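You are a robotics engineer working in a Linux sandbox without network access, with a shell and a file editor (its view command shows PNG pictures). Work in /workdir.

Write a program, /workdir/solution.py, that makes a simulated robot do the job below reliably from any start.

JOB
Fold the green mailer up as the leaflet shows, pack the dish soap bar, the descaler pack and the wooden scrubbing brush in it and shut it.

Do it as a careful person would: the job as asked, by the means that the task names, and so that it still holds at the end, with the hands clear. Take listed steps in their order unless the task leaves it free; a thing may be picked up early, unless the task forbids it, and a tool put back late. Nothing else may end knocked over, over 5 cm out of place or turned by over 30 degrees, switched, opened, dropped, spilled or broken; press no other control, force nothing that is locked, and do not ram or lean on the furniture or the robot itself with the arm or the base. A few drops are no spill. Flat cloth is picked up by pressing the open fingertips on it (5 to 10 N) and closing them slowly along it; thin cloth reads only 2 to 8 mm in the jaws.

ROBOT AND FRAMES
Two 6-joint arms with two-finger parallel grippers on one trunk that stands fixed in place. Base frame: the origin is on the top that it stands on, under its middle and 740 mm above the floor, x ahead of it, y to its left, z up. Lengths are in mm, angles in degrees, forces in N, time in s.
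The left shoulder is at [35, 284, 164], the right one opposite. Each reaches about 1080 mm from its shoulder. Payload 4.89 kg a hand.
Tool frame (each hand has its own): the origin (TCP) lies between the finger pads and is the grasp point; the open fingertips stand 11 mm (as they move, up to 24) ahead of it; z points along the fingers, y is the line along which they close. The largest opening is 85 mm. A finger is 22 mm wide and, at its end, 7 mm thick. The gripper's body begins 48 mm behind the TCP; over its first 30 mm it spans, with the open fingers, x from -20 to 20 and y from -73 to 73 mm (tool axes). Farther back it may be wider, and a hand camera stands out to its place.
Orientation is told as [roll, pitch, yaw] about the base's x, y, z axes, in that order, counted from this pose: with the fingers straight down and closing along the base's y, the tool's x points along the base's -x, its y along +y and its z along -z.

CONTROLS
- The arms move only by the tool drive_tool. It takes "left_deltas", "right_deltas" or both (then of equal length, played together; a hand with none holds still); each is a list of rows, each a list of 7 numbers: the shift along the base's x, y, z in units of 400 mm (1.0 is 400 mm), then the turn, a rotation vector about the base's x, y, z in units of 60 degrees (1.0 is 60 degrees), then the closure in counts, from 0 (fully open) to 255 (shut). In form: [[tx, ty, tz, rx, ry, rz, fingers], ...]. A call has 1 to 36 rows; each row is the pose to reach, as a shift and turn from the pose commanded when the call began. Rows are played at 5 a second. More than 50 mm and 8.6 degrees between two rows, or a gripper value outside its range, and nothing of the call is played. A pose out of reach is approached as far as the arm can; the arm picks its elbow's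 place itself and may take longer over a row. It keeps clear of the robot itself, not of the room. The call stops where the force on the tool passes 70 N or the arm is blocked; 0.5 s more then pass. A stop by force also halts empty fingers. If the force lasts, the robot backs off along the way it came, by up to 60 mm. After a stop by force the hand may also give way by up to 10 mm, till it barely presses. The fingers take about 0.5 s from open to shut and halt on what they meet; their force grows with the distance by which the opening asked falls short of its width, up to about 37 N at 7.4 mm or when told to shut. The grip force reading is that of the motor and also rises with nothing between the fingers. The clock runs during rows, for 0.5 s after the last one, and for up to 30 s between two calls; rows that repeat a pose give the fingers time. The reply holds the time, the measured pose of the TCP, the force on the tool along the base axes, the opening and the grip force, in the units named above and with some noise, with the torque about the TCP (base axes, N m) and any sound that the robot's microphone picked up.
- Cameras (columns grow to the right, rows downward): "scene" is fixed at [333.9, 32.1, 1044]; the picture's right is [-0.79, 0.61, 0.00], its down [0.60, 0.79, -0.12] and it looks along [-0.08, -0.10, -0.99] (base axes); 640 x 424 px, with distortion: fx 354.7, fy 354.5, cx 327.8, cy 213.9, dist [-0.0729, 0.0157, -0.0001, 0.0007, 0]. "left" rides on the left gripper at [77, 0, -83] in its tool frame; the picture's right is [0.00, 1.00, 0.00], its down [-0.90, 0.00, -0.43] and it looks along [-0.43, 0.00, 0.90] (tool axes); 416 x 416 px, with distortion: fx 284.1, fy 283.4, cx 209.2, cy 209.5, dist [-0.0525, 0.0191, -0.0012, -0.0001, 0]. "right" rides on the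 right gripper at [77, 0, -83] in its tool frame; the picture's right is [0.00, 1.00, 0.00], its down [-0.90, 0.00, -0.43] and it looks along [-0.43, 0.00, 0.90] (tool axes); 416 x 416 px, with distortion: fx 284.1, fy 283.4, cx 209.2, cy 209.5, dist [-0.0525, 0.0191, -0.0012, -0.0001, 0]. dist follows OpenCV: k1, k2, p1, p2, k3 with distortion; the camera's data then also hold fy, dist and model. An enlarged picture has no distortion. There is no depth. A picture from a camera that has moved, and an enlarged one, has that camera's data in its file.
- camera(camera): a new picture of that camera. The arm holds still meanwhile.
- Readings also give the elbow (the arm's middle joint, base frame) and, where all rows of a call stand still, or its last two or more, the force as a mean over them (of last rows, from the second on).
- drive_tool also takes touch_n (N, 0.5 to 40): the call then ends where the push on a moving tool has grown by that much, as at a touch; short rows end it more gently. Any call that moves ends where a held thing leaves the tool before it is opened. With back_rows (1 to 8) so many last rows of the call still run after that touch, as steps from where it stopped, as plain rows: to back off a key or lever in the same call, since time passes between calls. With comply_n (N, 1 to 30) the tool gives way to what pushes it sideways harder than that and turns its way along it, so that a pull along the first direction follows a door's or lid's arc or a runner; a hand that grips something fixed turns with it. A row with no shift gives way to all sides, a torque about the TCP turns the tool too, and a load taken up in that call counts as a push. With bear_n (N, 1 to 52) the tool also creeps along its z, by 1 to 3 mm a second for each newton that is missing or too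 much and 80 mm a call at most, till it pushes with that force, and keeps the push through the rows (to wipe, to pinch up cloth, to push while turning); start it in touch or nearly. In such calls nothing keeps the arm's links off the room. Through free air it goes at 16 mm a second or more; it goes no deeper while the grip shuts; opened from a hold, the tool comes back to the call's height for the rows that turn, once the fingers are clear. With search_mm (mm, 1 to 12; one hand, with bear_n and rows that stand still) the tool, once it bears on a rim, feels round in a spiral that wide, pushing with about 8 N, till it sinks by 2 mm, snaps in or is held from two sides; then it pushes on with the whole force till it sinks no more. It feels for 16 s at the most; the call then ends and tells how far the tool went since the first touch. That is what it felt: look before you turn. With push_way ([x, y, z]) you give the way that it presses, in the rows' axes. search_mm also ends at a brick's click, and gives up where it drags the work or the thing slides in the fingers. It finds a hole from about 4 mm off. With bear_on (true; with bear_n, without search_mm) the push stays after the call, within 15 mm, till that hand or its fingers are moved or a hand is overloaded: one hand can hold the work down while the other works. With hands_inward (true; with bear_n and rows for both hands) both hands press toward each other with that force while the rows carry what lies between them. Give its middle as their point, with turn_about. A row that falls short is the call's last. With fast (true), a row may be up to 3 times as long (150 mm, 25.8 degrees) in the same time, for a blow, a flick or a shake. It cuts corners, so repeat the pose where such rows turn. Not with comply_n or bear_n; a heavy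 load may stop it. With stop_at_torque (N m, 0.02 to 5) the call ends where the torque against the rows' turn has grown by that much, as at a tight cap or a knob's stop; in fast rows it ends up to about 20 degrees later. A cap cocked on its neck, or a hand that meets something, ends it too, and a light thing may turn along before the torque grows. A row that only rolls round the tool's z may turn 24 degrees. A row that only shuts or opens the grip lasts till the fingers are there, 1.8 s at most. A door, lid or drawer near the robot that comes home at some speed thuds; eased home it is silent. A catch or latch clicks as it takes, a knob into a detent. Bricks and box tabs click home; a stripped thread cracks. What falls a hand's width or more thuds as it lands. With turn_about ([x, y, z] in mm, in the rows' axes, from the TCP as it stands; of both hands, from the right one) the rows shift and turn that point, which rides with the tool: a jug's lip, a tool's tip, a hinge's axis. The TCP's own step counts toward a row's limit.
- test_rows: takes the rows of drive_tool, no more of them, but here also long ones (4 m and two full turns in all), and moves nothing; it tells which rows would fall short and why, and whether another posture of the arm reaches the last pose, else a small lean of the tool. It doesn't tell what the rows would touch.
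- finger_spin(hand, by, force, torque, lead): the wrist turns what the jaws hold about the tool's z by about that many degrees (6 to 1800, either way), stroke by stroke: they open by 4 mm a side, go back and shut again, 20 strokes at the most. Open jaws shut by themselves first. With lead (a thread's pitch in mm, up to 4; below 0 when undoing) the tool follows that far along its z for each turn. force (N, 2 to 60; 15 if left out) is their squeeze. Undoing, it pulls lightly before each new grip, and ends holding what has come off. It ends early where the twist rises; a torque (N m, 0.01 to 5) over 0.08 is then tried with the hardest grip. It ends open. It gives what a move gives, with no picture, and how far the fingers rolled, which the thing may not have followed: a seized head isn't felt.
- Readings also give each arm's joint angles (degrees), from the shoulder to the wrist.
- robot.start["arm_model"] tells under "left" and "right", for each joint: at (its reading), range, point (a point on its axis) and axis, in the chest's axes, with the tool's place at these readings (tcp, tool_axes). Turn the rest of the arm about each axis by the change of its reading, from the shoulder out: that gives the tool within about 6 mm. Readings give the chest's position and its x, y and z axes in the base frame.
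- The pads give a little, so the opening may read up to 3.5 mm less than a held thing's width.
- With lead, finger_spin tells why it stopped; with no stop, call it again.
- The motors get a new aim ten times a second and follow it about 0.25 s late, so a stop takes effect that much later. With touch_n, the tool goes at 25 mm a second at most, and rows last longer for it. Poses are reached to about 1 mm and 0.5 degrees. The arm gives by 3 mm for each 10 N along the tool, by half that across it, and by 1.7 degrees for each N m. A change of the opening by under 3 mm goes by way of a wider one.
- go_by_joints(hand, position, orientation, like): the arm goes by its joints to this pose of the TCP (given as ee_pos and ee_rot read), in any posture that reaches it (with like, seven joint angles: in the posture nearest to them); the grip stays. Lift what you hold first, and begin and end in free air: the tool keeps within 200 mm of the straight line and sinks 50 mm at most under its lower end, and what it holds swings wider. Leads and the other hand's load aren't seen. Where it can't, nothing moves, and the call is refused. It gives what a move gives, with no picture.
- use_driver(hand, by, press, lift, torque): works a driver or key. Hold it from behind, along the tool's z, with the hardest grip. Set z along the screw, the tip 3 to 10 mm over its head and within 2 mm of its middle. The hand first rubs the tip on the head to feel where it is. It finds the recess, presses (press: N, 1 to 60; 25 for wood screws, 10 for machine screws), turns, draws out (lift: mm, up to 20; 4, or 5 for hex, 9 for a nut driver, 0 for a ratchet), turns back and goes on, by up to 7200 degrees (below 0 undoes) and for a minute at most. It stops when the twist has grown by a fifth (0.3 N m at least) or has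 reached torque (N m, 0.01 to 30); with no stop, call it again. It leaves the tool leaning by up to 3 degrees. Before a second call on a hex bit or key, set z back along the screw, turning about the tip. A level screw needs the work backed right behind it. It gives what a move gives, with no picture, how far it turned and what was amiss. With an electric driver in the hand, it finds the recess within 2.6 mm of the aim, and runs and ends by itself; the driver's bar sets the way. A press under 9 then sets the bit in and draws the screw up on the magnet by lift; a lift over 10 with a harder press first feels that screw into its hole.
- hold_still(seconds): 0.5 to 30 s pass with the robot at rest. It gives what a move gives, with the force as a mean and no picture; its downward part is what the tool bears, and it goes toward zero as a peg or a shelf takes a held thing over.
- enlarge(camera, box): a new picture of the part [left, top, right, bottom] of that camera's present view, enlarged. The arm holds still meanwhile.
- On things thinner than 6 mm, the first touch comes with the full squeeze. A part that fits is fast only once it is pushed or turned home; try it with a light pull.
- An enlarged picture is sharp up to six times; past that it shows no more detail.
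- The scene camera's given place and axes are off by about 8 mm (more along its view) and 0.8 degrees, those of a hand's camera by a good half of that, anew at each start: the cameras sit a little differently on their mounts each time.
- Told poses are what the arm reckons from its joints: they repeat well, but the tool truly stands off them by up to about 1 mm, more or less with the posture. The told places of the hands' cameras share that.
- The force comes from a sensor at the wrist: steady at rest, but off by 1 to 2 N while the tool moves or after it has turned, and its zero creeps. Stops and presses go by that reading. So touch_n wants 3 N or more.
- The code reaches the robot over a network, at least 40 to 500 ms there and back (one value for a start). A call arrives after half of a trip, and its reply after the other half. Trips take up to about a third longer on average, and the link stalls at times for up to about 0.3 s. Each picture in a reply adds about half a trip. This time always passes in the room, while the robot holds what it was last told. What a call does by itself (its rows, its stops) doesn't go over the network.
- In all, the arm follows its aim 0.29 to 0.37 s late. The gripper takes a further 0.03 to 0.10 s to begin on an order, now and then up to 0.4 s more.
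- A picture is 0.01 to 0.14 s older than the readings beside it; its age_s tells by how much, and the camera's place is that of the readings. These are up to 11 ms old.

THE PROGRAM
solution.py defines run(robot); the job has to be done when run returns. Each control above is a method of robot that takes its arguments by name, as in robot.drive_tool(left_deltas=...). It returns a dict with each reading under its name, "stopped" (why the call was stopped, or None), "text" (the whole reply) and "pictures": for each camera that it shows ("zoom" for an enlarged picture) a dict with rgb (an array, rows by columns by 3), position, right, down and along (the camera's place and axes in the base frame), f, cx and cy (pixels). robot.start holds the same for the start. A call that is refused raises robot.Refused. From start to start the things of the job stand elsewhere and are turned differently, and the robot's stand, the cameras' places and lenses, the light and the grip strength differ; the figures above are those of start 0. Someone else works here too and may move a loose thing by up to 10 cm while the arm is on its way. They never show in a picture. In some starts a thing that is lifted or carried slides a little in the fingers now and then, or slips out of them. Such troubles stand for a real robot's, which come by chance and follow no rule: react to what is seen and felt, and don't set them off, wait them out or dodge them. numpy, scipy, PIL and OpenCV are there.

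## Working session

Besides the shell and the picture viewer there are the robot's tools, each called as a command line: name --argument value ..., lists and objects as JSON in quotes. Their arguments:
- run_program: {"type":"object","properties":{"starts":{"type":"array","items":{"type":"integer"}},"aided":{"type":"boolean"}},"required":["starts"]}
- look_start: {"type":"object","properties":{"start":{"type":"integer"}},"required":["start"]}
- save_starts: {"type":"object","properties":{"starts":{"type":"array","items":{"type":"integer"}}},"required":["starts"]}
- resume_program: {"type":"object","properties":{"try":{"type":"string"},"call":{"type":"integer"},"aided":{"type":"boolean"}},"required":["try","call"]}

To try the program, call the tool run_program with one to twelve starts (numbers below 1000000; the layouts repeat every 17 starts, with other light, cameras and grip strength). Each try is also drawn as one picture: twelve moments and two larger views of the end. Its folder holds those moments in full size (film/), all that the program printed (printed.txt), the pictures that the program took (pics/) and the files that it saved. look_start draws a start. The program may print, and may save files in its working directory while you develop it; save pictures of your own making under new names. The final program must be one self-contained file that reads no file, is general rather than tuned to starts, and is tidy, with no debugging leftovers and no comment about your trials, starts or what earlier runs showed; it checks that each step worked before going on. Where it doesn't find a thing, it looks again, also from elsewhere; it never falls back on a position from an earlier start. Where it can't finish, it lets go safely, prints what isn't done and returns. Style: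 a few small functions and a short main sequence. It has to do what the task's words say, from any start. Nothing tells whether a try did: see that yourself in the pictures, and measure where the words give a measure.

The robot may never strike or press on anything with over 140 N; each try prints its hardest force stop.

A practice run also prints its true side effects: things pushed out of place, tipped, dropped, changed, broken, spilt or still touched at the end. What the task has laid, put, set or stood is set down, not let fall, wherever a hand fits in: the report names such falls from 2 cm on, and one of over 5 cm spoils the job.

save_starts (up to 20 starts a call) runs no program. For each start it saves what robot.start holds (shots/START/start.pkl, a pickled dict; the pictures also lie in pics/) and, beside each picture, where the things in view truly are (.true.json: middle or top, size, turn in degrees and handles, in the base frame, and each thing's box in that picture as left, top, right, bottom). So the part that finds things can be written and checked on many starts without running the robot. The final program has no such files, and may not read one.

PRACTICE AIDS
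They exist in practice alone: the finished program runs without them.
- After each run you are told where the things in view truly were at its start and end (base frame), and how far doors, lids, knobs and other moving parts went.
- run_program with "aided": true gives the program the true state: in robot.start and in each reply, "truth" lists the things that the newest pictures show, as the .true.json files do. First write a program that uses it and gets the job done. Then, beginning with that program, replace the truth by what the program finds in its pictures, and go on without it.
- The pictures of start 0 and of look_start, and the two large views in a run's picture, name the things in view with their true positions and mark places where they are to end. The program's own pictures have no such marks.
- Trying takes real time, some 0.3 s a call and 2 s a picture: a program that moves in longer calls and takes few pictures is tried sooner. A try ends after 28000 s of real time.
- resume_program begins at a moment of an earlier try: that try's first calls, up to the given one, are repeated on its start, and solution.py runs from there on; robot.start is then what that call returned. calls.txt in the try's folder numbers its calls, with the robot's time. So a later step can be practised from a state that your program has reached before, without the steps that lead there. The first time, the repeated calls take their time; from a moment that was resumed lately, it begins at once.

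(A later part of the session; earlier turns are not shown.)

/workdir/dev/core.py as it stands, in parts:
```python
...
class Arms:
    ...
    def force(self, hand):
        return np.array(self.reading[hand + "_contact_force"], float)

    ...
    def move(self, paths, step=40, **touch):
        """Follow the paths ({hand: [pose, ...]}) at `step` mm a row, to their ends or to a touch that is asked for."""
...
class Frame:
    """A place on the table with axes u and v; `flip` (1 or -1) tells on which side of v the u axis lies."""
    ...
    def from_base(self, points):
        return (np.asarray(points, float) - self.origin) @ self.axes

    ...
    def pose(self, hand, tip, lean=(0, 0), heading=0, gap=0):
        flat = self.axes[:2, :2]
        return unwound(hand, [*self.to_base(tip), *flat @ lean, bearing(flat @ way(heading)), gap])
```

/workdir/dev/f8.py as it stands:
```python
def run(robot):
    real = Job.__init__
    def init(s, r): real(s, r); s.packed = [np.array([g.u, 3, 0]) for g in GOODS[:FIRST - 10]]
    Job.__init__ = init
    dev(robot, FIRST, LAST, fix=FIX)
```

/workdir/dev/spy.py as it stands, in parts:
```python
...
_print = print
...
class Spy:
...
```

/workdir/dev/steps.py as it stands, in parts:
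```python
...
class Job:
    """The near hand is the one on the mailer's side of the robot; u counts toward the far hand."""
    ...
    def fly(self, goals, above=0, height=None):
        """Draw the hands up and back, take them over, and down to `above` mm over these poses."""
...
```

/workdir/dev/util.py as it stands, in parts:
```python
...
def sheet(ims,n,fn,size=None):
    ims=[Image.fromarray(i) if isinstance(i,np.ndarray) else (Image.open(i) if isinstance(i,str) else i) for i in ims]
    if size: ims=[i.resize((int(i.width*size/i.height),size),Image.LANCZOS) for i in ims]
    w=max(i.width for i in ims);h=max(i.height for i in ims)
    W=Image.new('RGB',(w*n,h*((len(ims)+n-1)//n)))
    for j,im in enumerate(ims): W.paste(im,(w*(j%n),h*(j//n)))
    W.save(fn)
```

resume_program --try "046_start40005" --call 224 --aided true

```text
start 40005: the program ran to its end; ended at 682 s after 11 calls; force stops 0; side effects: none; picture: runs/048_start40005/film.png
truly, at the start (base frame, mm): green mailer middle [96.0, -198.0, 2.0], turned 57.0 degrees; dish soap bar middle [207.0, 333.0, 18.0], turned -165.0 degrees; green mailer inside top [92.0, -195.0, 3.0], turned 57.0 degrees; descaler pack middle [237.0, 191.0, 18.0], turned -170.0 degrees; wooden scrubbing brush middle [222.0, 262.0, 19.0], turned -171.0 degrees; bread board middle [222.0, 262.0, 5.0], turned -168.0 degrees
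truly, at the end (base frame, mm): green mailer middle [183.0, -38.0, 2.0], turned 67.0 degrees; dish soap bar middle [191.0, 19.0, 12.0], turned 153.0 degrees; green mailer inside top [179.0, -37.0, 3.0], turned 67.0 degrees; descaler pack middle [302.0, 136.0, 9.0], turned -178.0 degrees; wooden scrubbing brush middle [225.0, 231.0, 19.0], turned 149.0 degrees; green mailer right wall top middle [221.0, 49.0, 64.0], turned to 93.6 degrees (shut 90.0, open 0.0); green mailer right lid wing middle [176.0, 69.0, 124.0], turned to 68.8 degrees (shut 90.0, open 0.0); green mailer right inner wall middle [219.0, 46.0, 33.0], turned to 85.7 degrees (shut 90.0, open 0.0); green mailer right outer wall middle [222.0, 52.0, 33.0], turned to 89.6 degrees (shut 90.0, open 0.0); green mailer lid middle [118.0, -10.0, 121.0], turned to -0.9 degrees (shut 90.0, open 0.0); green mailer back wall middle [126.0, -14.0, 33.0], turned to 85.0 degrees (shut 90.0, open 0.0); green mailer front wall middle [237.0, -62.0, 33.0], turned to 89.7 degrees (shut 90.0, open 0.0); green mailer tuck flap middle [111.0, -7.0, 206.0], turned to 2.0 degrees (shut 90.0, open 0.0); green mailer left wall top middle [145.0, -125.0, 64.0], turned to 92.9 degrees (shut 90.0, open 0.0); green mailer left inner wall middle [146.0, -122.0, 33.0], turned to 86.5 degrees (shut 90.0, open 0.0); green mailer left lid wing middle [101.0, -106.0, 124.0], turned to 71.3 degrees (shut 90.0, open 0.0)
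truly, parts that move: green mailer tuck flap turns from 90 (shut) to 0 (open) degrees: 3.5 at the start, 2 to 3.5 on the way, 2 at the end; green mailer right lid wing turns from 90 (shut) to 0 (open) degrees: 86.4 at the start, 52.1 to 86.4 on the way, 68.8 at the end; green mailer lid turns from 90 (shut) to 0 (open) degrees: 2.4 at the start, -9.8 to 2.7 on the way, -0.9 at the end; green mailer left lid wing turns from 90 (shut) to 0 (open) degrees: 86.9 at the start, 71.3 to 86.9 on the way, 71.3 at the end; green mailer right wall top turns from 90 (shut) to 0 (open) degrees: 93.4 at the start, 93.4 to 93.7 on the way, 93.6 at the end; green mailer front wall turns from 90 (shut) to 0 (open) degrees: 89.7 at the start, 89.7 to 89.7 on the way, 89.7 at the end; green mailer left wall top turns from 90 (shut) to 0 (open) degrees: 92.9 at the start, 92.9 to 92.9 on the way, 92.9 at the end; green mailer right inner wall turns from 90 (shut) to 0 (open) degrees: 85.9 at the start, 85.6 to 85.9 on the way, 85.7 at the end
[171.3   8.4  71.1   1.4  14.7  79.9   0. ] 113.46484323476497
10 [302.0, 136.0, 9.0] -178.0 0 [-0.7 -0.7  3.3]
14 [302.0, 136.0, 9.0] -178.0 0 [-0.5 -1.   3.1]
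18 [302.0, 136.0, 9.0] -178.0 0 [-0.2 -0.7  1.1]
22 [302.0, 136.0, 9.0] -178.0 0 [ 0.  -0.9  0.3]
30 [302.0, 136.0, 9.0] -178.0 0 [ 0.1 -0.6 -0.1]
40 [302.0, 136.0, 9.0] -178.0 0 [-0.4 -1.   0.1]
50 [302.0, 136.0, 9.0] -178.0 0 [-0.7 -0.5 -0.1]
60 [302.0, 136.0, 9.0] -178.0 0 [-1.  -0.9 -0.2]
72 [302.0, 136.0, 9.0] -178.0 0 [-0.3 -0.8  0.6]
36 [302.0, 136.0, 9.0] -178.0 0 [ 0.6  0.  -0.3]
```

```bash
cd /workdir/dev; cat > f9.py <<'E'
def run(robot):
    robot = Spy(robot); J = robot.J = Job(robot); A = robot.arms = J.arms; h = 'left'
    def push(goal, z, tilt, step, dist=50, n=1):
        t = robot.T['descaler pack']; F = Frame(t['centre'], t['yaw'], 1); a = np.sign(F.from_base((*goal, 0))[1])
        P = lambda v: F.pose(h, (0, a * (v - 42), z + .2 * abs(tilt)), (tilt, 0), 0)
        J.fly({h: P(-22)}, 0, 60)
        for v in np.linspace(-22, dist, n + 1)[1:]:
            A.move({h: [P(v)]}, step=step); t = robot.T['descaler pack']; _print(z, tilt, step, v, t['centre'], t['yaw'], t.get('tilt'), A.force(h))
            if t['centre'][2] < 0 or 'thud' in A.reading['text']: raise Failed
        A.move({h: [P(dist - 30)]}, step=step)
    with suppress(Failed):
        push((900, 170), 12, 0, 8, 120, 3)
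        for k, (z, tilt, step) in enumerate([(4, 0, 8), (4, 15, 8), (4, 28, 8), (4, -28, 8), (8, 0, 8), (8, 15, 8), (12, 0, 3), (12, 15, 3), (12, 0, 8), (12, 15, 8), (12, 28, 8), (12, -28, 8)]):
            push((900 * (-1) ** k, 170), z, tilt, step, 25)
E
cat core.py sight.py steps.py main.py spy.py f9.py > ../solution.py
```

```text
(no output)
```

resume_program --try "044_start40005" --call 187 --aided true

```text
start 40005: the program ran to its end; ended at 574 s after 3 calls; force stops 0; side effects: pc descaler on the floor; picture: runs/049_start40005/film.png
truly, at the start (base frame, mm): green mailer middle [96.0, -198.0, 2.0], turned 57.0 degrees; dish soap bar middle [207.0, 333.0, 18.0], turned -165.0 degrees; green mailer inside top [92.0, -195.0, 3.0], turned 57.0 degrees; descaler pack middle [237.0, 191.0, 18.0], turned -170.0 degrees; wooden scrubbing brush middle [222.0, 262.0, 19.0], turned -171.0 degrees; bread board middle [222.0, 262.0, 5.0], turned -168.0 degrees
truly, at the end (base frame, mm): green mailer middle [231.0, -95.0, 2.0], turned 88.0 degrees; dish soap bar middle [231.0, -42.0, 12.0], turned 177.0 degrees; green mailer inside top [227.0, -95.0, 3.0], turned 88.0 degrees; descaler pack middle [306.0, 364.0, -699.0], turned 138.0 degrees; wooden scrubbing brush middle [225.0, 231.0, 19.0], turned 149.0 degrees; bread board middle [223.0, 255.0, 5.0], turned -168.0 degrees; green mailer right outer wall middle [234.0, 3.0, 33.0], turned to 89.6 degrees (shut 90.0, open 0.0); green mailer right wall top middle [234.0, 0.0, 64.0], turned to 93.4 degrees (shut 90.0, open 0.0); green mailer right inner wall middle [234.0, -4.0, 33.0], turned to 85.9 degrees (shut 90.0, open 0.0); green mailer right lid wing middle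 [190.0, -5.0, 123.0], turned to 86.4 degrees (shut 90.0, open 0.0); green mailer front wall middle [290.0, -97.0, 33.0], turned to 89.7 degrees (shut 90.0, open 0.0); green mailer back wall middle [169.0, -93.0, 33.0], turned to 85.0 degrees (shut 90.0, open 0.0); green mailer lid middle [164.0, -93.0, 122.0], turned to 2.4 degrees (shut 90.0, open 0.0); green mailer left lid wing middle [185.0, -182.0, 123.0], turned to 86.9 degrees (shut 90.0, open 0.0); green mailer left wall top middle [228.0, -190.0, 64.0], turned to 92.9 degrees (shut 90.0, open 0.0); green mailer tuck flap middle [162.0, -93.0, 207.0], turned to 3.5 degrees (shut 90.0, open 0.0)
truly, parts that move: green mailer tuck flap turns from 90 (shut) to 0 (open) degrees: 3.5 at the start, 3.5 to 3.5 on the way, 3.5 at the end; green mailer right lid wing turns from 90 (shut) to 0 (open) degrees: 86.4 at the start, 86.4 to 86.4 on the way, 86.4 at the end; green mailer lid turns from 90 (shut) to 0 (open) degrees: 2.4 at the start, 2.4 to 2.4 on the way, 2.4 at the end; green mailer left lid wing turns from 90 (shut) to 0 (open) degrees: 86.9 at the start, 86.9 to 86.9 on the way, 86.9 at the end; green mailer right wall top turns from 90 (shut) to 0 (open) degrees: 93.4 at the start, 93.4 to 93.4 on the way, 93.4 at the end; green mailer front wall turns from 90 (shut) to 0 (open) degrees: 89.7 at the start, 89.7 to 89.7 on the way, 89.7 at the end; green mailer left wall top turns from 90 (shut) to 0 (open) degrees: 92.9 at the start, 92.9 to 92.9 on the way, 92.9 at the end; green mailer right inner wall turns from 90 (shut) to 0 (open) degrees: 85.9 at the start, 85.9 to 85.9 on the way, 85.9 at the end
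12 0 8 25.333333333333336 [274.0, 172.0, 18.0] -179.0 0 [ 0.8 -0.2  0.4]
12 0 8 72.66666666666667 [329.0, 324.0, -690.0] -112.0 91 [ 1.1  0.  -0.2]
```

```bash
cd /workdir/dev; ls ../runs/049_start40005/film; python - <<'E'
import util,glob
f=sorted(glob.glob('/workdir/runs/049_start40005/film/*.png'))
util.sheet(f[-6:],3,'a.png',330)
E
```

```text
00_563s.png
01_563s.png
02_563s.png
03_563s.png
04_563s.png
05_563s.png
06_574s.png
07_574s.png
08_574s.png
09_574s.png
10_574s.png
11_574s.png
```

View /workdir/dev/a.png

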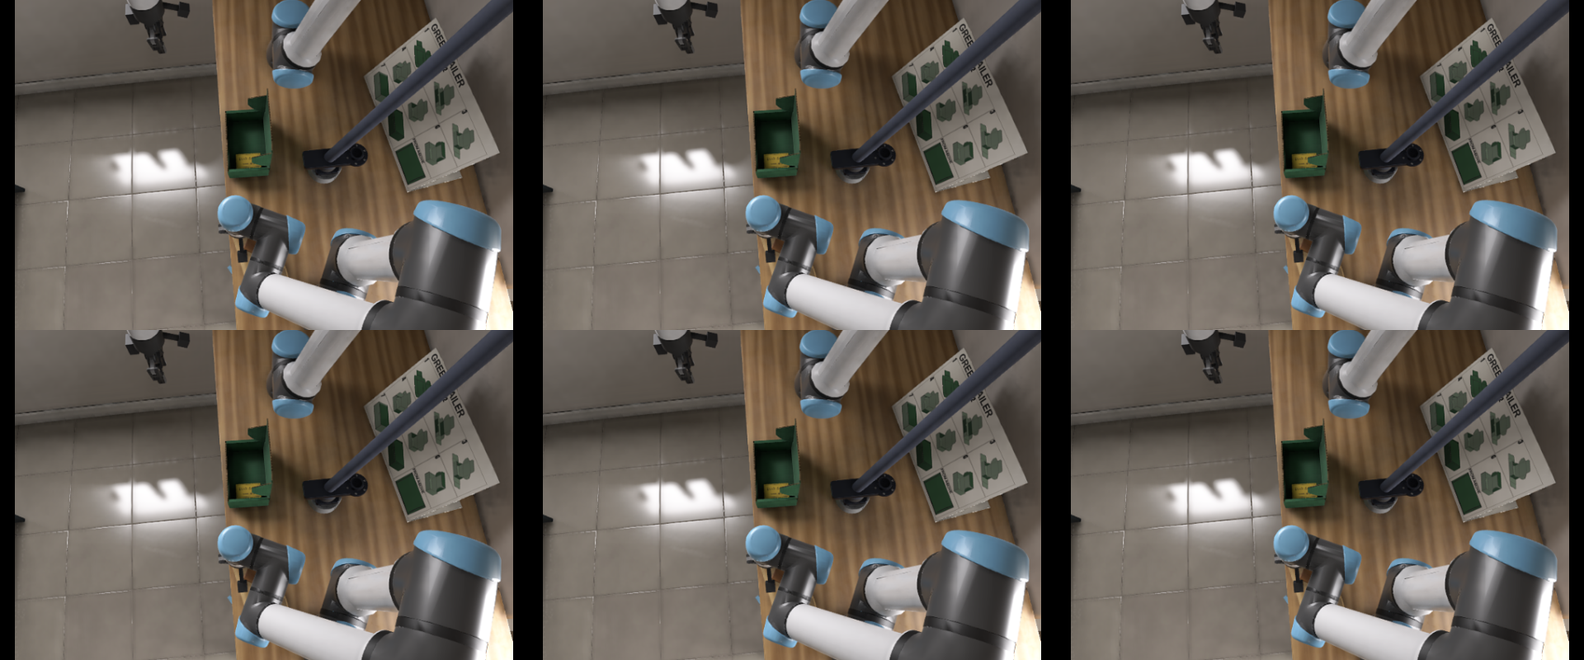

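```bash
cd /workdir/dev; wc -l core.py sight.py steps.py main.py spy.py f1.py f8.py; cat steps.py
```

```text
  248 core.py
   98 sight.py
  583 steps.py
   36 main.py
  100 spy.py
    1 f1.py
    5 f8.py
 1071 total


# Where the mailer stands for each stage, as (x, y, heading of v), when it starts on the robot's right.
WALLS_AT, FAR_EARS_AT, SIDES_AT, NEAR_WING_AT, LID_AT = (255, -185, 170), (255, -170, 197), (255, -160, 213), (255, -140, 230), (230, -95, 178)
TURNING_AT = (175, -250, 90), (218, -285, 135)
OPEN_BOX = [(u, v, z) for u in (-75, -25, 25, 75) for v, z in ((-35, 40), (0, 40), (35, 40), (35, 95), (35, 145), (60, 180), (65, 215))]
FRONT_WALL, TUCK_FLAP = (-HALF_V, -90, WALL), (HALF_V + WALL + LID, 90, TUCK)

# A good stands out from the table where its tint passes the wood's by these levels; u is its place in the mailer.
Good = namedtuple("Good", "name length width thickness tint levels u")
GOODS = (Good("dish soap bar", 76, 46, 18, (0, 1, -1), (0.05, 0.33), 53),
         Good("descaler pack", 84, 42, 17, (0, -1, 1), (0.15, 0.45), -55),
         Good("wooden scrubbing brush", 88, 36, 19, (1, -1.25, 0.25), (0.01, 0.11), -2))


def raised(pose, height):
    return np.r_[pose[:2], max(pose[2], height), pose[3:]]


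def lifted(pose, by):
    return pose + np.r_[0, 0, by, 0, 0, 0, 0]


def with_gap(pose, gap):
    return np.r_[pose[:6], gap]


def aloft(poses, height):
    """These hands' poses drawn back and up together till the lower one has this height."""
    rise = max(0, height - min(pose[2] for pose in poses.values()))
    ups = {hand: np.clip(height + 60 - pose[2], 0, rise) for hand, pose in poses.items()}
    return {hand: pose + np.r_[pose[3:5] * min(ups[hand], 70) / 70, ups[hand], 0, 0, 0, 0] for hand, pose in poses.items()}


def spot(good, view, zone, limits, contrast):
    """The frame of a good in a zone of a view, flat or on its side, with v along its length; or None."""
    for width in (good.width, good.thickness):
        corners = np.array([(1, -1), (1, 1), (-1, 1), (-1, -1), (1, -1)]) * [width / 2, good.length / 2]
        sides = [lay_out(corners[i:i + 2], 24 + (good.width - width) / 2) for i in range(4)]
        score, found = view.search(sides, range(0, 180, 6), 1, 3, limits, zone)
        if score > contrast:
            return fit([view], np.vstack(sides), found) if width == good.width else found
    return None


def retried(step):
    """Make a step of the job let go, look anew and begin again when it fails."""
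    def persist(job, *details):
        for _ in range(5):
            try:
                return step(job, *details)
            except Failed as trouble:
                print(f"Trying again: {trouble}.")
                job.let_go()
                (job.look if job.brought else job.find_blank)()
        return step(job, *details)

    return persist


class Flap:
    """The front wall or the tuck flap while its crease lies on the table, worked by one hand at `u`."""

    def __init__(self, frame, part, hand, u, camera=180):
        self.frame, self.part, self.hand, self.u, self.camera, self.length = frame, part, hand, u, camera, part[2]
        self.hinge, self.out = np.array([u, part[0], CARD / 2]), np.append(way(part[1]), 0)

    def point(self, angle, radius, under=0.0):
        cos, sin = way(angle)
        return self.hinge + self.out * (radius * cos + under * sin) + Z * (radius * sin - under * cos)

    def push(self, angle, bite, drop=0, gap=50, lean=5):
        """The outer finger's toe is `drop` mm below the point of the flap that is `bite` mm in from its edge."""
        cos, sin = way(lean)
        tip = self.point(angle, self.length - bite, CARD / 2) - drop * Z - gap / 2 * (self.out * cos - Z * sin)
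        return self.frame.pose(self.hand, tip, lean * self.out[:2], self.camera, gap)

    def pinch(self, frame):
        return frame.pose(self.hand, self.point(90, self.length - 18), (0, 0), self.camera)


class Job:
    """The near hand is the one on the mailer's side of the robot; u counts toward the far hand."""

    def __init__(self, robot):
        self.arms, self.frame = Arms(robot), Frame((0, 0), 0, 1)
        self.mounts = {hand: np.zeros(6) for hand in HANDS}
        self.creased, self.walls, self.packed = set(), set(), []
        self.height, self.brought, self.things = 110, False, MAST
        self.far, self.near = HANDS

    def station(self, x, y, heading):
        return Frame((x, y * self.frame.flip), heading * self.frame.flip, self.frame.flip)

    def rest(self, hand):
        return np.array([430, SIDE[hand] * (200 if hand == self.far else 320), 260, 0, 0, 180, 50.0])

    def fly(self, goals, above=0, height=None):
        """Draw the hands up and back, take them over, and down to `above` mm over these poses."""
        arms = self.arms
        starts, ends = ({**arms.pose, **aloft({hand: poses[hand] for hand in goals}, height or self.height)} for poses in (arms.pose, goals))
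        stops = detour(starts, ends, self.things)
        paths = {hand: [pose for a, b in zip(stops, stops[1:]) for pose in (a[hand], (a[hand] + b[hand]) / 2)]
                 + [ends[hand], lifted(goal, above)] for hand, goal in goals.items()}
        arms.move(paths)

    def alone(self, hand, pose):
        """One hand at a pose and the other out of its way."""
        return {**{other: self.rest(other) for other in HANDS}, hand: pose}

    def release(self, hand, gap=40):
        self.arms.move({hand: [with_gap(self.arms.pose[hand], gap)] * 2})

    def pinches_card(self, hand):
        return 1 < self.arms.gap(hand) < 6

    # Seeing

    def view(self, hand, target, tint, height=330, roll=180, shift=0):
        """Look down at the target with a hand's camera, from the nearest place that the arm reaches with ease."""
        def viewpoint(eye):
            heading = arm_swing(hand, np.r_[eye, height, 0, 0, 0, 85]) + roll
            lean = np.degrees(np.arctan((eye - target[:2]) / (height + 110))) - 12 * way(heading)
            return np.r_[eye - 1.7 * lean - 75 * way(heading), height, lean, heading, 85]

        eyes = np.linspace(target[:2] + [0, shift * SIDE[hand]], (330, 80 * SIDE[hand]), 16)
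        self.fly(max((self.alone(hand, viewpoint(eye)) for eye in eyes), key=lambda poses: min(40, clearance(poses, self.things))))
        return View(self.arms.picture(hand), tint, self.mounts[hand])

    def find_blank(self):
        outline = np.vstack([lay_out(HALF_BLANK, CARD, side) for side in (1, -1)])
        for hand in (None, *HANDS):
            view = self.view(hand, np.array([180, 190 * SIDE[hand]]), GREEN, 400) if hand else View(self.arms.picture("scene"), GREEN)
            score, found = view.search([outline], range(0, 360, 4), 1, 8)
            if score > 0.05:
                break
        check(score > 0.05, "the flat mailer is nowhere to be seen")
        middle = found.to_base((0, 50, 0))
        flip = 1 if middle[1] < 0 else -1
        self.far, self.near = HANDS[::flip]
        views = [self.view(self.far, middle, GREEN, 350, roll, shift) for roll, shift in ((90, 0), (180, 250), (270, 0))]
        score, found = max((view.search([outline], range(0, 360, 2), flip, 6) for view in views[::2]), key=lambda best: best[0])
        check(score > 0.06, "the flat mailer is not where it seemed to be")
        self.frame = fit(views, outline, found, calibrate=True)

    def outline(self):
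        """The edges of the half-folded mailer that show from above."""
        parts = []
        for side in (1, -1):
            if side in self.walls:
                parts += [lay_out([(12, -58), (93, -58)], 64, side), lay_out([(99.5, -58), (99.5, 45)], 64, side)]
            elif side not in self.creased:
                parts.append(lay_out([(170, -56), (229, -53), (229, 53), (170, 56)], CARD + 8 * len(self.walls), side))
        return np.vstack(parts)

    def look(self):
        """Find the mailer anew; gives the view."""
        for height in (330, 420, 330):
            view = self.view(self.far, self.frame.to_base((0, -15, 0)), GREEN, height, 180 + 90 * self.frame.flip)
            score, found = view.search([self.outline()], self.frame.v_heading + np.arange(-30, 31, 2), self.frame.flip, 4)
            if score > 0.06:
                shift, self.frame = np.linalg.norm(found.origin - self.frame.origin), fit([view], self.outline(), found)
                if score > 0.09 and shift < 30:
                    return view
        raise Failed("the mailer was lost from sight")

    def gone(self, points):
        """Look whether the card has left these places."""
        view = self.look()
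        return not (view.at(self.frame.to_base(points)) > 0.1).any()

    # Front and back wall

    def pressing(self, hand, spot, toward, lean=25, camera=0):
        """The pose in which the fingertips rest on the card at `spot`, the wrist leaning `toward` degrees."""
        cos, sin = way(lean)
        return self.frame.pose(hand, [*(spot - 11 * cos * way(toward)), CARD + 11 * sin], lean * way(toward), toward + camera)

    def hold_down(self, holder, hold, others=None, height=None):
        """One hand presses the mailer to the table; the other may go to its place meanwhile."""
        goals = {holder: hold, **(others or {})}
        self.fly(goals, 10, height)
        before = self.arms.force(holder)[2]
        self.arms.move({hand: [lifted(pose, -15 * (hand == holder))] for hand, pose in goals.items()}, step=7)
        check(self.arms.force(holder)[2] - before > 20, "the mailer could not be held down")

    def stand_up(self, flap, holder, hold):
        """Raise a flap, at first by the friction of a finger pad on its edge, and pinch it upright."""
        arms, hand = self.arms, flap.hand
        if flap.part in self.creased:
            self.hold_down(holder, hold, {hand: flap.push(34, -8, 15)})
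        else:
            self.hold_down(holder, hold, {hand: flap.push(0, -6, 2)})
            free = arms.force(hand)
            for _ in range(3):
                arms.move({hand: [flap.push(0, 8, 2)]}, step=4)
                missing = 18 - (arms.force(hand) - free) @ self.frame.axes @ flap.out
                if abs(missing) < 3:
                    break
                flap.length -= np.clip(missing / 4, -3, 3)
            check(missing < 10, "the flap's edge was not felt")
            arms.move({hand: [flap.push(a, min(8, 10 - a / 14)) for a in (2, 5, 9, 14, 20, 27, 34, 42, 50, 58, 58)]})
            arms.move({hand: [flap.push(55, -6), flap.push(30, -6), flap.push(5, -6)]}, step=15)
            arms.move({hand: [flap.push(15, 4, 15), flap.push(20, 5, 15), flap.push(27, 4, 15)]}, step=6)
        scoop = [flap.push(a, max(0, 6 - a / 12), 15, 50 - (a - 25) * 0.43, 5 - (a - 25) / 13) for a in range(34, 91, 8)]
        arms.move({hand: scoop + [flap.push(90, 18, 0, gap, 0) for gap in (22, 12, 6)] + [flap.pinch(self.frame)] * 2})
        self.creased.discard(flap.part)
        check(self.pinches_card(hand), "the flap did not come up")
        self.creased.add(flap.part)

    def shove(self):
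        """Turn the blank by its edge, so that its near ear comes out from under the arm's foot."""
        start, end = self.side_pose(1, 198, -70, -0.5), self.side_pose(1, 240, 15, -0.5)
        self.fly(self.alone(self.far, start), 10)
        self.arms.move({self.far: [start, end]}, step=8)
        self.find_blank()

    @retried
    def bring(self):
        """Slide the blank to where both hands reach it, by whichever of its two ends points ahead."""
        if np.linalg.norm((self.frame.to_base((-150, -85, 0)) - SHOULDER[self.near])[:2]) < 90:
            self.shove()
        lid_ahead = self.frame.axes[0, 1] > 0
        part, v = (TUCK_FLAP, 160) if lid_ahead else (FRONT_WALL, 22)
        frames = [self.frame]
        for place in (*TURNING_AT, WALLS_AT) if lid_ahead else (WALLS_AT,):
            frames += frames[-1].toward(self.station(*place))[1:]
        plans = []
        for (hand, holder), u, camera in product(((self.near, self.far), (self.far, self.near)), (30, -30, 65, -65), (180, 0)):
            flap = Flap(self.frame, part, hand, u, camera)
            path = [flap.pinch(frame) for frame in frames]
            room = min(clearance(self.alone(hand, pose)) for pose in path + [raised(path[-1], 130)])
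            for toward, back in product(range(0, 181, 20), (0, 180)) if room > -10 else ():
                hold = self.pressing(holder, (u, v), -np.sign(part[1]) * toward, 40, back)
                first, last = ({holder: hold, hand: pose} for pose in (flap.push(0, -8), flap.push(90, 18, 0, 22, 0)))
                rooms = [room, *map(clearance, (aloft(first, self.height), first, last, {**last, **aloft({holder: hold}, self.height)}))]
                plans.append((min(rooms) + min(rooms[1], 40) / 10 + 5 * (hand == self.near), flap, holder, hold, path))
        check(plans, "the blank lies out of the hands' reach")
        room, flap, holder, hold, path = max(plans, key=lambda plan: plan[0])
        self.stand_up(flap, holder, hold)
        self.fly({holder: self.rest(holder)})
        self.arms.move({flap.hand: path + path[-1:]}, step=15)
        self.arms.move({flap.hand: [Flap(frames[-1], part, flap.hand, flap.u, flap.camera).push(a, 0, 12, 50, 0) for a in (65, 50, 35)]})
        self.frame = frames[-1]
        self.look()
        check(np.linalg.norm(self.frame.origin - frames[-1].origin) < 40, "the blank did not come along")
        self.brought = True

    @retried
    def front_wall(self):
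        arms, hand = self.arms, self.near
        flap, aside = (Flap(self.frame, FRONT_WALL, hand, u) for u in (30, -35))
        self.stand_up(flap, self.far, self.pressing(self.far, (35, 22), 45, 34))
        over = [aside.push(a, 13, 0, 22, 0) for a in range(70, 151, 10)]
        arms.move({hand: [flap.push(90, 18, 0, 22, 0), aside.push(90, 18, 0, 22, 0)] + over[2:]}, step=20)
        arms.wait(8)
        arms.move({hand: over[::-1]})

    @retried
    def grip_tuck(self):
        self.stand_up(Flap(self.frame, TUCK_FLAP, self.near, 20), self.far, self.pressing(self.far, (20, 160), -50, 38))
        self.hold_down(self.far, self.pressing(self.far, (150, 0), 0, 32))

    def back_wall(self):
        """Lift the lid by its tuck flap and bend the back wall well past upright, since card springs back."""
        def carry(angle):
            lean, length = -0.7 * max(0, angle - 100), WALL + LID + 1 + 1.5 * max(0, 1 - angle / 70)
            v, z = [HALF_V, CARD / 2] + length * way(angle) + (TUCK - 18) * way(90 - lean)
            return self.frame.pose(hand, (20, v, z), (0, lean), 180)

        arms, hand = self.arms, self.near
        self.grip_tuck()
        self.height = 250
        arms.move({hand: [carry(angle) for angle in (*range(4, 145, 4), 147, 150)]})
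        arms.wait(8)
        arms.move({hand: [carry(angle) for angle in range(145, 84, -5)]})
        check(self.pinches_card(hand), "the lid slipped from the fingers")
        self.release(hand, 70)

    def slide(self, place):
        """Slide the mailer by its front wall, which also sets that wall upright again."""
< truncated lines 291-327 >
...ide_pose(side, u, v, z, (8, -8)) for u, v, z in ((57, -20, 13), (60, 5, 20), (70, 10, 75))]}, step=12)
        check(self.gone([(135 * side, v, 55) for v in range(-85, -60, 3)]), "an ear still sticks out")

    def jaws(self, side, u, z, gap, lean=0):
        """The pose astride a side flap with the outer finger's toe at (u, z), leaning outward."""
        cos, sin = way(lean)
        return self.side_pose(side, u - gap / 2 * cos, 0, z + gap / 2 * sin, (lean, -10), gap=gap)

    def hold_side(self, side, others):
        """Pinch this side's wall down by the floor or, while there is no wall, its back ear."""
        arms, hand = self.arms, self.hands(side)[0]
        if side in self.walls:
            self.fly({hand: self.jaws(side, 113, 8, 36), **others})
            arms.move({hand: [self.jaws(side, 95, 8, 0)] * 3 + [self.jaws(side, 95, -6, 0)]}, step=7)
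        else:
            self.fly({hand: self.side_pose(side, 97, 36, 11, (0, -8), gap=36), **others})
            arms.move({hand: [self.side_pose(side, 95, 36, 11, (0, -8))] * 4 + [self.side_pose(side, 95, 34, 6, (0, -22))]}, step=2)
            arms.move({hand: [self.side_pose(side, 95, 34, -4, (0, -22))]}, step=4)
        check(1 < arms.gap(hand) < 13, "the mailer's side could not be gripped")

    def raise_side(self, side):
        """Tip the mailer so that the side flap lifts, stand the flap up and bend its upper half inward."""
        arms, (hand, holder) = self.arms, self.hands(side)
        level = arms.pose[holder]
        arms.move({holder: [level + np.r_[0, 0, 3, -20 * side * self.frame.axes[:2, 0], 0, 0]]}, step=0.5)
        arms.move({hand: [self.jaws(side, 225, 88, 60, 20), self.jaws(side, 196, 88, 60, 20)]}, step=8)
        arms.move({hand: [self.jaws(side, 155, 92, 60, 10)], holder: [level]}, step=4)
        arms.move({hand: [self.jaws(side, 100, 95, 50)]}, step=8)
        for a in range(20, 101, 20):
            arms.move({hand: [self.jaws(side, 98 - 32 * way(a)[1], 66 + 30 * way(a)[0], 50)]}, step=5)
        arms.move({hand: [self.jaws(side, *at) for at in ((80, 100, 50), (125, 135, 55), (226, 135, 58), (226, 78, 58))]}, step=20)
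        arms.move({hand: [self.jaws(side, 109, 76, 58)] * 2}, step=10)

    def roll_in(self, side):
        """Roll the side flap over the ears, stroke it down while its tabs near their slots, and press them home."""
        arms, hand, clicks = self.arms, self.hands(side)[0], self.arms.clicks
        for at in ((106, 58, 54), (105, 45, 50, -3), (106, 33, 46, -7), (108, 25, 40, -10), (110, 21, 35, -12),
                   (103, 19, 17, -6), (101, 32, 14, 4), (97, 32, 6, 4)):
            arms.move({hand: [self.jaws(side, *at)] * 2}, step=10)
        for at in ((97, 26, 6, 3.5), (98, 19, 6, 0.5), (97, 12, 3, 0)):
            arms.move({hand: [self.jaws(side, *at)]}, step=0.5)
        if arms.gap(hand) > 1.7 * CARD:
            self.creased.add(side)
        top = self.side_pose(side, 93, 0, 66, (0, -7))
        arms.move({hand: [self.jaws(side, 112, z, 36) for z in (19, 19, 85)] + [lifted(top, 19), lifted(top, 6)]}, step=15)
        top = self.side_pose(side, 91, 0, 66, (0, -7))
        arms.move({hand: [lifted(top, -10 if arms.clicks > clicks else -14)] * 3}, step=2)
        arms.move({hand: [lifted(top, 25)]}, step=10)
        check(arms.clicks > clicks, "the side wall's tabs did not click home")

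    @retried
    def side_wall(self, side):
        arms, (hand, holder) = self.arms, self.hands(side)
        if side in self.walls:
            return
        if not self.walls or np.linalg.norm(self.frame.origin - self.station(*SIDES_AT).origin) > 25:
            self.slide(SIDES_AT)
        self.hold_side(-side, {hand: self.jaws(side, 225, 135, 60, 20)})
        if side in self.creased:
            arms.move({hand: [self.jaws(side, *at) for at in ((165, 135, 85), (155, 45, 85), (125, 55, 85), (104, 58, 80))]}, step=10)
        else:
            self.raise_side(side)
        self.roll_in(side)
        self.walls.add(side)
        arms.move({holder: [lifted(arms.pose[holder], 13)]}, step=7)
        self.release(holder, 30)
        self.look()

    # Wings

    def on_front(self, side, z=53, gap=0):
        """The pose in which the hand on this side pinches the front wall."""
        return self.side_pose(side, 35, -HALF_V - 1, z, (30, 0), 0, gap)

    def hold_front(self, side, place):
        """Slide the box to a place by its front wall and hold it down there."""
        hand, path = self.hands(side)[0], []
        self.fly(self.alone(hand, self.on_front(side, gap=40)), 0, 110)
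        self.arms.move({hand: [self.on_front(side)] * 3})
        check(self.pinches_card(hand), "the front wall could not be gripped")
        for self.frame in self.frame.toward(self.station(*place)):
            path.append(self.on_front(side))
        self.arms.move({hand: path + [path[-1], self.on_front(side, 44)]}, step=15)

    @retried
    def wing(self, side):
        arms, (hand, holder) = self.arms, self.hands(side)
        self.hold_front(-side, LID_AT if side > 0 else NEAR_WING_AT)
        path = [self.side_pose(side, u, v, 106, lean * way(toward)) for u, v, lean, toward in (
            (180, 10, 8, 0), (175, 80, 8, 40), (136, 88, 14, 60), (136, 66, 16, 60), (133, 52, 18, 50), (124, 37, 22, 30),
            (108, 26, 28, 10), (90, 20, 30, -10), (72, 20, 30, -30), (56, 28, 27, -55), (47, 42, 28, -80), (47, 54, 30, -90),
            (50, 30, 25, -90), (60, -10, 25, -90), (150, -30, 10, -90))]
        self.fly({hand: path[0]}, 0, 110)
        arms.move({hand: path[1:3]})
        arms.move({hand: path[3:8]}, step=10)
        arms.move({hand: path[8:-1]}, step=10)
        arms.move({hand: path[-1:]})
        arms.move({holder: [self.on_front(-side), self.on_front(-side, gap=30)]})
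        check(self.gone([(125 * side, v, 135) for v in range(55, 90, 3)]), "a wing of the lid still sticks out")

    # Goods

    def outside(self, places):
        return (abs(self.frame.from_base(places)[..., :2]) > (85, 48)).any(axis=-1)

    def find(self, good):
        """Look for a good on the table, from afar and then from close by; gives its frame or None."""
        def seen(target, height, roll, share):
            view = self.view(self.far, target.origin, good.tint, height, roll)
            return spot(good, view, self.outside, view.wood() + np.array(good.levels), share * np.ptp(good.levels))

        for x, y, roll in ((230, 220, 180), (220, 20, 180), (140, 300, 90), (330, 300, 270), (100, -200, 180)):
            found = seen(self.station(x, y, 0), 330, roll, 0.3)
            found = found and seen(found, 160, roll, 0.4)
            if found:
                return found
        return None

    def is_packed(self, good):
        """Look whether a good lies in the mailer, beside those packed before; its place there is noted."""
        def vacant(places):
            apart = [np.linalg.norm((self.frame.from_base(places) - taken)[..., :2], axis=-1) > 25 for taken in self.packed]
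            return np.all([~self.outside(places), *apart], axis=0)

        view = self.look()
        found = spot(good, View(view.picture, good.tint, view.mount), vacant, (-1, 1), 0.125)
        self.packed += [self.frame.from_base(found.origin)] if found else []
        return bool(found)

    def lower(self, hand, depth):
        """Go down till something is felt and ease off; gives the pose."""
        self.arms.move({hand: [lifted(self.arms.pose[hand], -depth)]}, step=4, touch_n=4)
        return lifted(self.arms.pose[hand], 2)

    def holds(self, hand, good):
        return abs(self.arms.gap(hand) - good.width) < 3

    def nudge(self, good, found):
        """Push a good along its length, out from beside what is in the way, and toward the open table if possible."""
        def room(poses):
            return min(10, *(clearance({hand: pose}, self.things) for pose in poses))

        hand, toward = self.far, np.sign(found.from_base(self.station(400, 130, 0).origin)[1])
        for ahead in (toward, -toward):
            plans = [[found.pose(hand, (0, ahead * (v - good.length / 2), 12 + 0.2 * abs(tilt)), (tilt, 0), heading) for v in (-22, 50)]
                     for tilt, heading in product((0, 15, -15, 28, -28), (0, 180))]
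            start, end = max(plans, key=room)
            if room((start, end)) > 0:
                self.fly({hand: start}, 40, 80)
                if self.lower(hand, 40)[2] < start[2] + 5:
                    return self.arms.move({hand: [end, (start + end) / 2, lifted((start + end) / 2, 40)]}, step=8)

    def pick(self, good, found):
        """Grip a good crosswise, as squarely as the arm has room for; gives the good as it is held and the hand's lean."""
        hand, plans = self.far, []
        for heading, lean, tilt, twist in product((90, -90), (10, 18, 26), (0, 10, -10), (0, 10, -10)):
            pose = found.pose(hand, (0, 0, 40), (tilt, lean * np.sign(heading)), heading + twist, good.width + 24)
            room = min(14, clearance({hand: lifted(pose, -30)}, self.things))
            plans.append((room - 0.3 * (lean + abs(twist)) - 0.8 * abs(tilt), room, lean, tilt, pose))
        _, room, lean, tilt, pose = max(plans, key=lambda plan: plan[0])
        if room > -3:
            self.fly({hand: pose}, 0, 70)
            pose = lifted(self.lower(hand, 40), 6 - 0.18 * lean - 0.35 * abs(tilt))
        if pose[2] > 24:
            self.nudge(good, found)
            raise Failed(f"the fingers had no room beside the {good.name}")
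        self.arms.move({hand: [lifted(pose, 4 + 0.2 * abs(tilt))]})
        for held in (good, good._replace(width=good.thickness)):
            self.arms.move({hand: [with_gap(pose, held.width)] + [with_gap(pose, held.width - 14)] * 2})
            if self.holds(hand, held):
                return held, lean
        raise Failed(f"the {good.name} was not gripped")

    def put(self, good, lean):
        """Set a good down near the middle, where the hand has room, and push it to its place."""
        def at(u, z, gap=good.width - 14, v=4):
            return self.frame.pose(hand, (u, v, z), (0, -lean), -90, gap)

        arms, hand, first, height = self.arms, self.far, np.clip(good.u, -20, 20), 50 + 1.4 * lean
        taken, carry = arms.pose[hand], [at(175, height, v=-45), at(170, 85, v=-45), at(first, 85, v=-45), at(first, 85)]
        self.fly({hand: carry[0]}, 0, height)
        if self.holds(hand, good):
            arms.move({hand: carry[1:]}, step=30)
        check(self.holds(hand, good), f"the {good.name} slipped out")
        z = self.lower(hand, 82)[2]
        if z >= 48:
            arms.move({hand: carry[::-1]}, step=30)
            self.fly({hand: taken}, 25, height)
        check(self.holds(hand, good) and z < 48, f"the {good.name} did not go into the mailer")
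        arms.move({hand: [at(first, z)] * 2 + [at(first, z, good.width + 4)] * 3 + [at(first, z + 24, good.width + 4)]}, step=10)
        if first != good.u and z < 24:
            back = np.sign(good.u) * (good.width / 2 + 10.5)
            start = at(first - 1.09 * back, 35, 0, 6)
            arms.move({hand: [start, start, lifted(start, -25), at(good.u - back, 10, 0, 6), at(0, 14, 0)]}, step=7)
        arms.move({hand: [at(0, 45, arms.pose[hand][6]), at(0, 100, arms.pose[hand][6], -10)]})

    @retried
    def pack(self, good):
        self.things = np.vstack([MAST, np.insert(self.frame.to_base(OPEN_BOX), 3, 28, axis=1)])
        found = self.find(good)
        if found:
            self.put(*self.pick(good, found))
        check(self.is_packed(good), f"the {good.name} is not seen in the mailer")

    # Lid

    @retried
    def crease_tuck(self):
        def pinch(lid, pitch, gap=0, radius=TUCK - 20):
            v, z = [HALF_V + 4, WALL + 1] + LID * way(90 + lid) + radius * way(90 + pitch)
            return self.side_pose(1, 25, v, z, (0, -pitch), 0, gap)

        arms, hand, self.things = self.arms, self.far, MAST
        self.hold_front(-1, LID_AT)
        arms.move({self.near: [self.on_front(-1), self.on_front(-1, gap=30)]})
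        self.hold_down(self.near, self.side_pose(-1, 103, -5, 65, (22, -8), 0), height=100)
        self.fly({hand: pinch(-5, -5, 70)})
        arms.move({hand: [pinch(-5, -5)] * 4})
        check(self.pinches_card(hand), "the tuck flap could not be gripped")
        arms.move({hand: [pinch(-min(15, 5 + a / 2), a) for a in range(0, 76, 5)]})
        arms.wait(3)
        arms.move({hand: [pinch(-a / 5, a) for a in (65, 55, 45, 40)] + [pinch(-8, 40, 40)] * 3 + [pinch(-8, 40, 40, TUCK + 15)]})

    def on_lid(self, slope, toe, gap, lean):
        """The pose whose front toe is at `toe` (v, z) from the tuck flap's crease, while the lid rises at `slope`."""
        crease = [HALF_V + np.interp(slope, (75, 88), (-1, 4)), WALL + 1] + LID * way(180 - slope)
        return self.side_pose(1, 25, *crease + toe + gap / 2 * way(lean), (0, -lean), 0, gap)

    def swing_lid(self):
        """Lead the lid down with one toe on it and the other on the tuck flap, which is bent in to pass the front wall."""
        def astride(slope, fold, radius, gap=None):
            lean = np.interp(slope, (30, 70), (22, 0))
            toe = radius * way(180 - slope + fold) + CARD / 2 * way(90 - slope + fold)
            return self.on_lid(slope, toe, gap or (2 + radius * way(fold)[1]) / way(slope + lean)[1], lean)

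        def lead(*at):
            arms.move({hand: [astride(*at)]}, step=6)
            return arms.force(hand)[2]

        arms, hand = self.arms, self.far
        arms.move({hand: [raised(arms.pose[hand], 250), raised(astride(97, 25, 44, 70), 245)]})
        for at in ((97, 25, 42, 70), (95, 42, 39, 70), (88, 55, 38, 70), (83, 70, 38, 70), (80, 85, 38, 70), (78, 100, 38, 60),
                   (76, 106, 38), (70, 108, 38), (60, 110, 38), (50, 113, 37)):
            lead(*at)
        for fold in (117, 124, 131):
            free = lead(40, fold - 2, 35)
            if all(lead(*at) - free < 4 for at in ((30, fold, 33), (26.5, fold, 31), (23, fold - 2, 28))):
                return lead(19, 108, 22)
        raise Failed("the tuck flap does not pass the front wall")

    def shut(self):
        arms, hand = self.arms, self.far
        *path, ease = (self.on_lid(slope, [0, 2] - 25 * way(180 - slope) - 60 * way(lean), 60, lean)
                       for slope, lean in ((14, 12), (8, 0), (3, -8), (-2, -8), (6, -8)))
        self.swing_lid()
        for pose in path:
            arms.move({hand: [pose]}, step=5)
        arms.wait(8)
        pressed = arms.force(hand)[2]
        arms.move({hand: [ease]}, step=4)
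        arms.wait(1)
        eased = arms.force(hand)[2]
        arms.move({hand: [lifted(ease, 80)], self.near: [lifted(arms.pose[self.near], 40)]}, step=10)
        arms.wait(1)
        check(pressed - arms.force(hand)[2] < 20 and eased - arms.force(hand)[2] < 1.2, "the lid does not stay shut")
        check(self.gone([(u, v, 60) for u in (-40, 0, 40) for v in (-80, 80)]), "the tuck flap did not go in")
```

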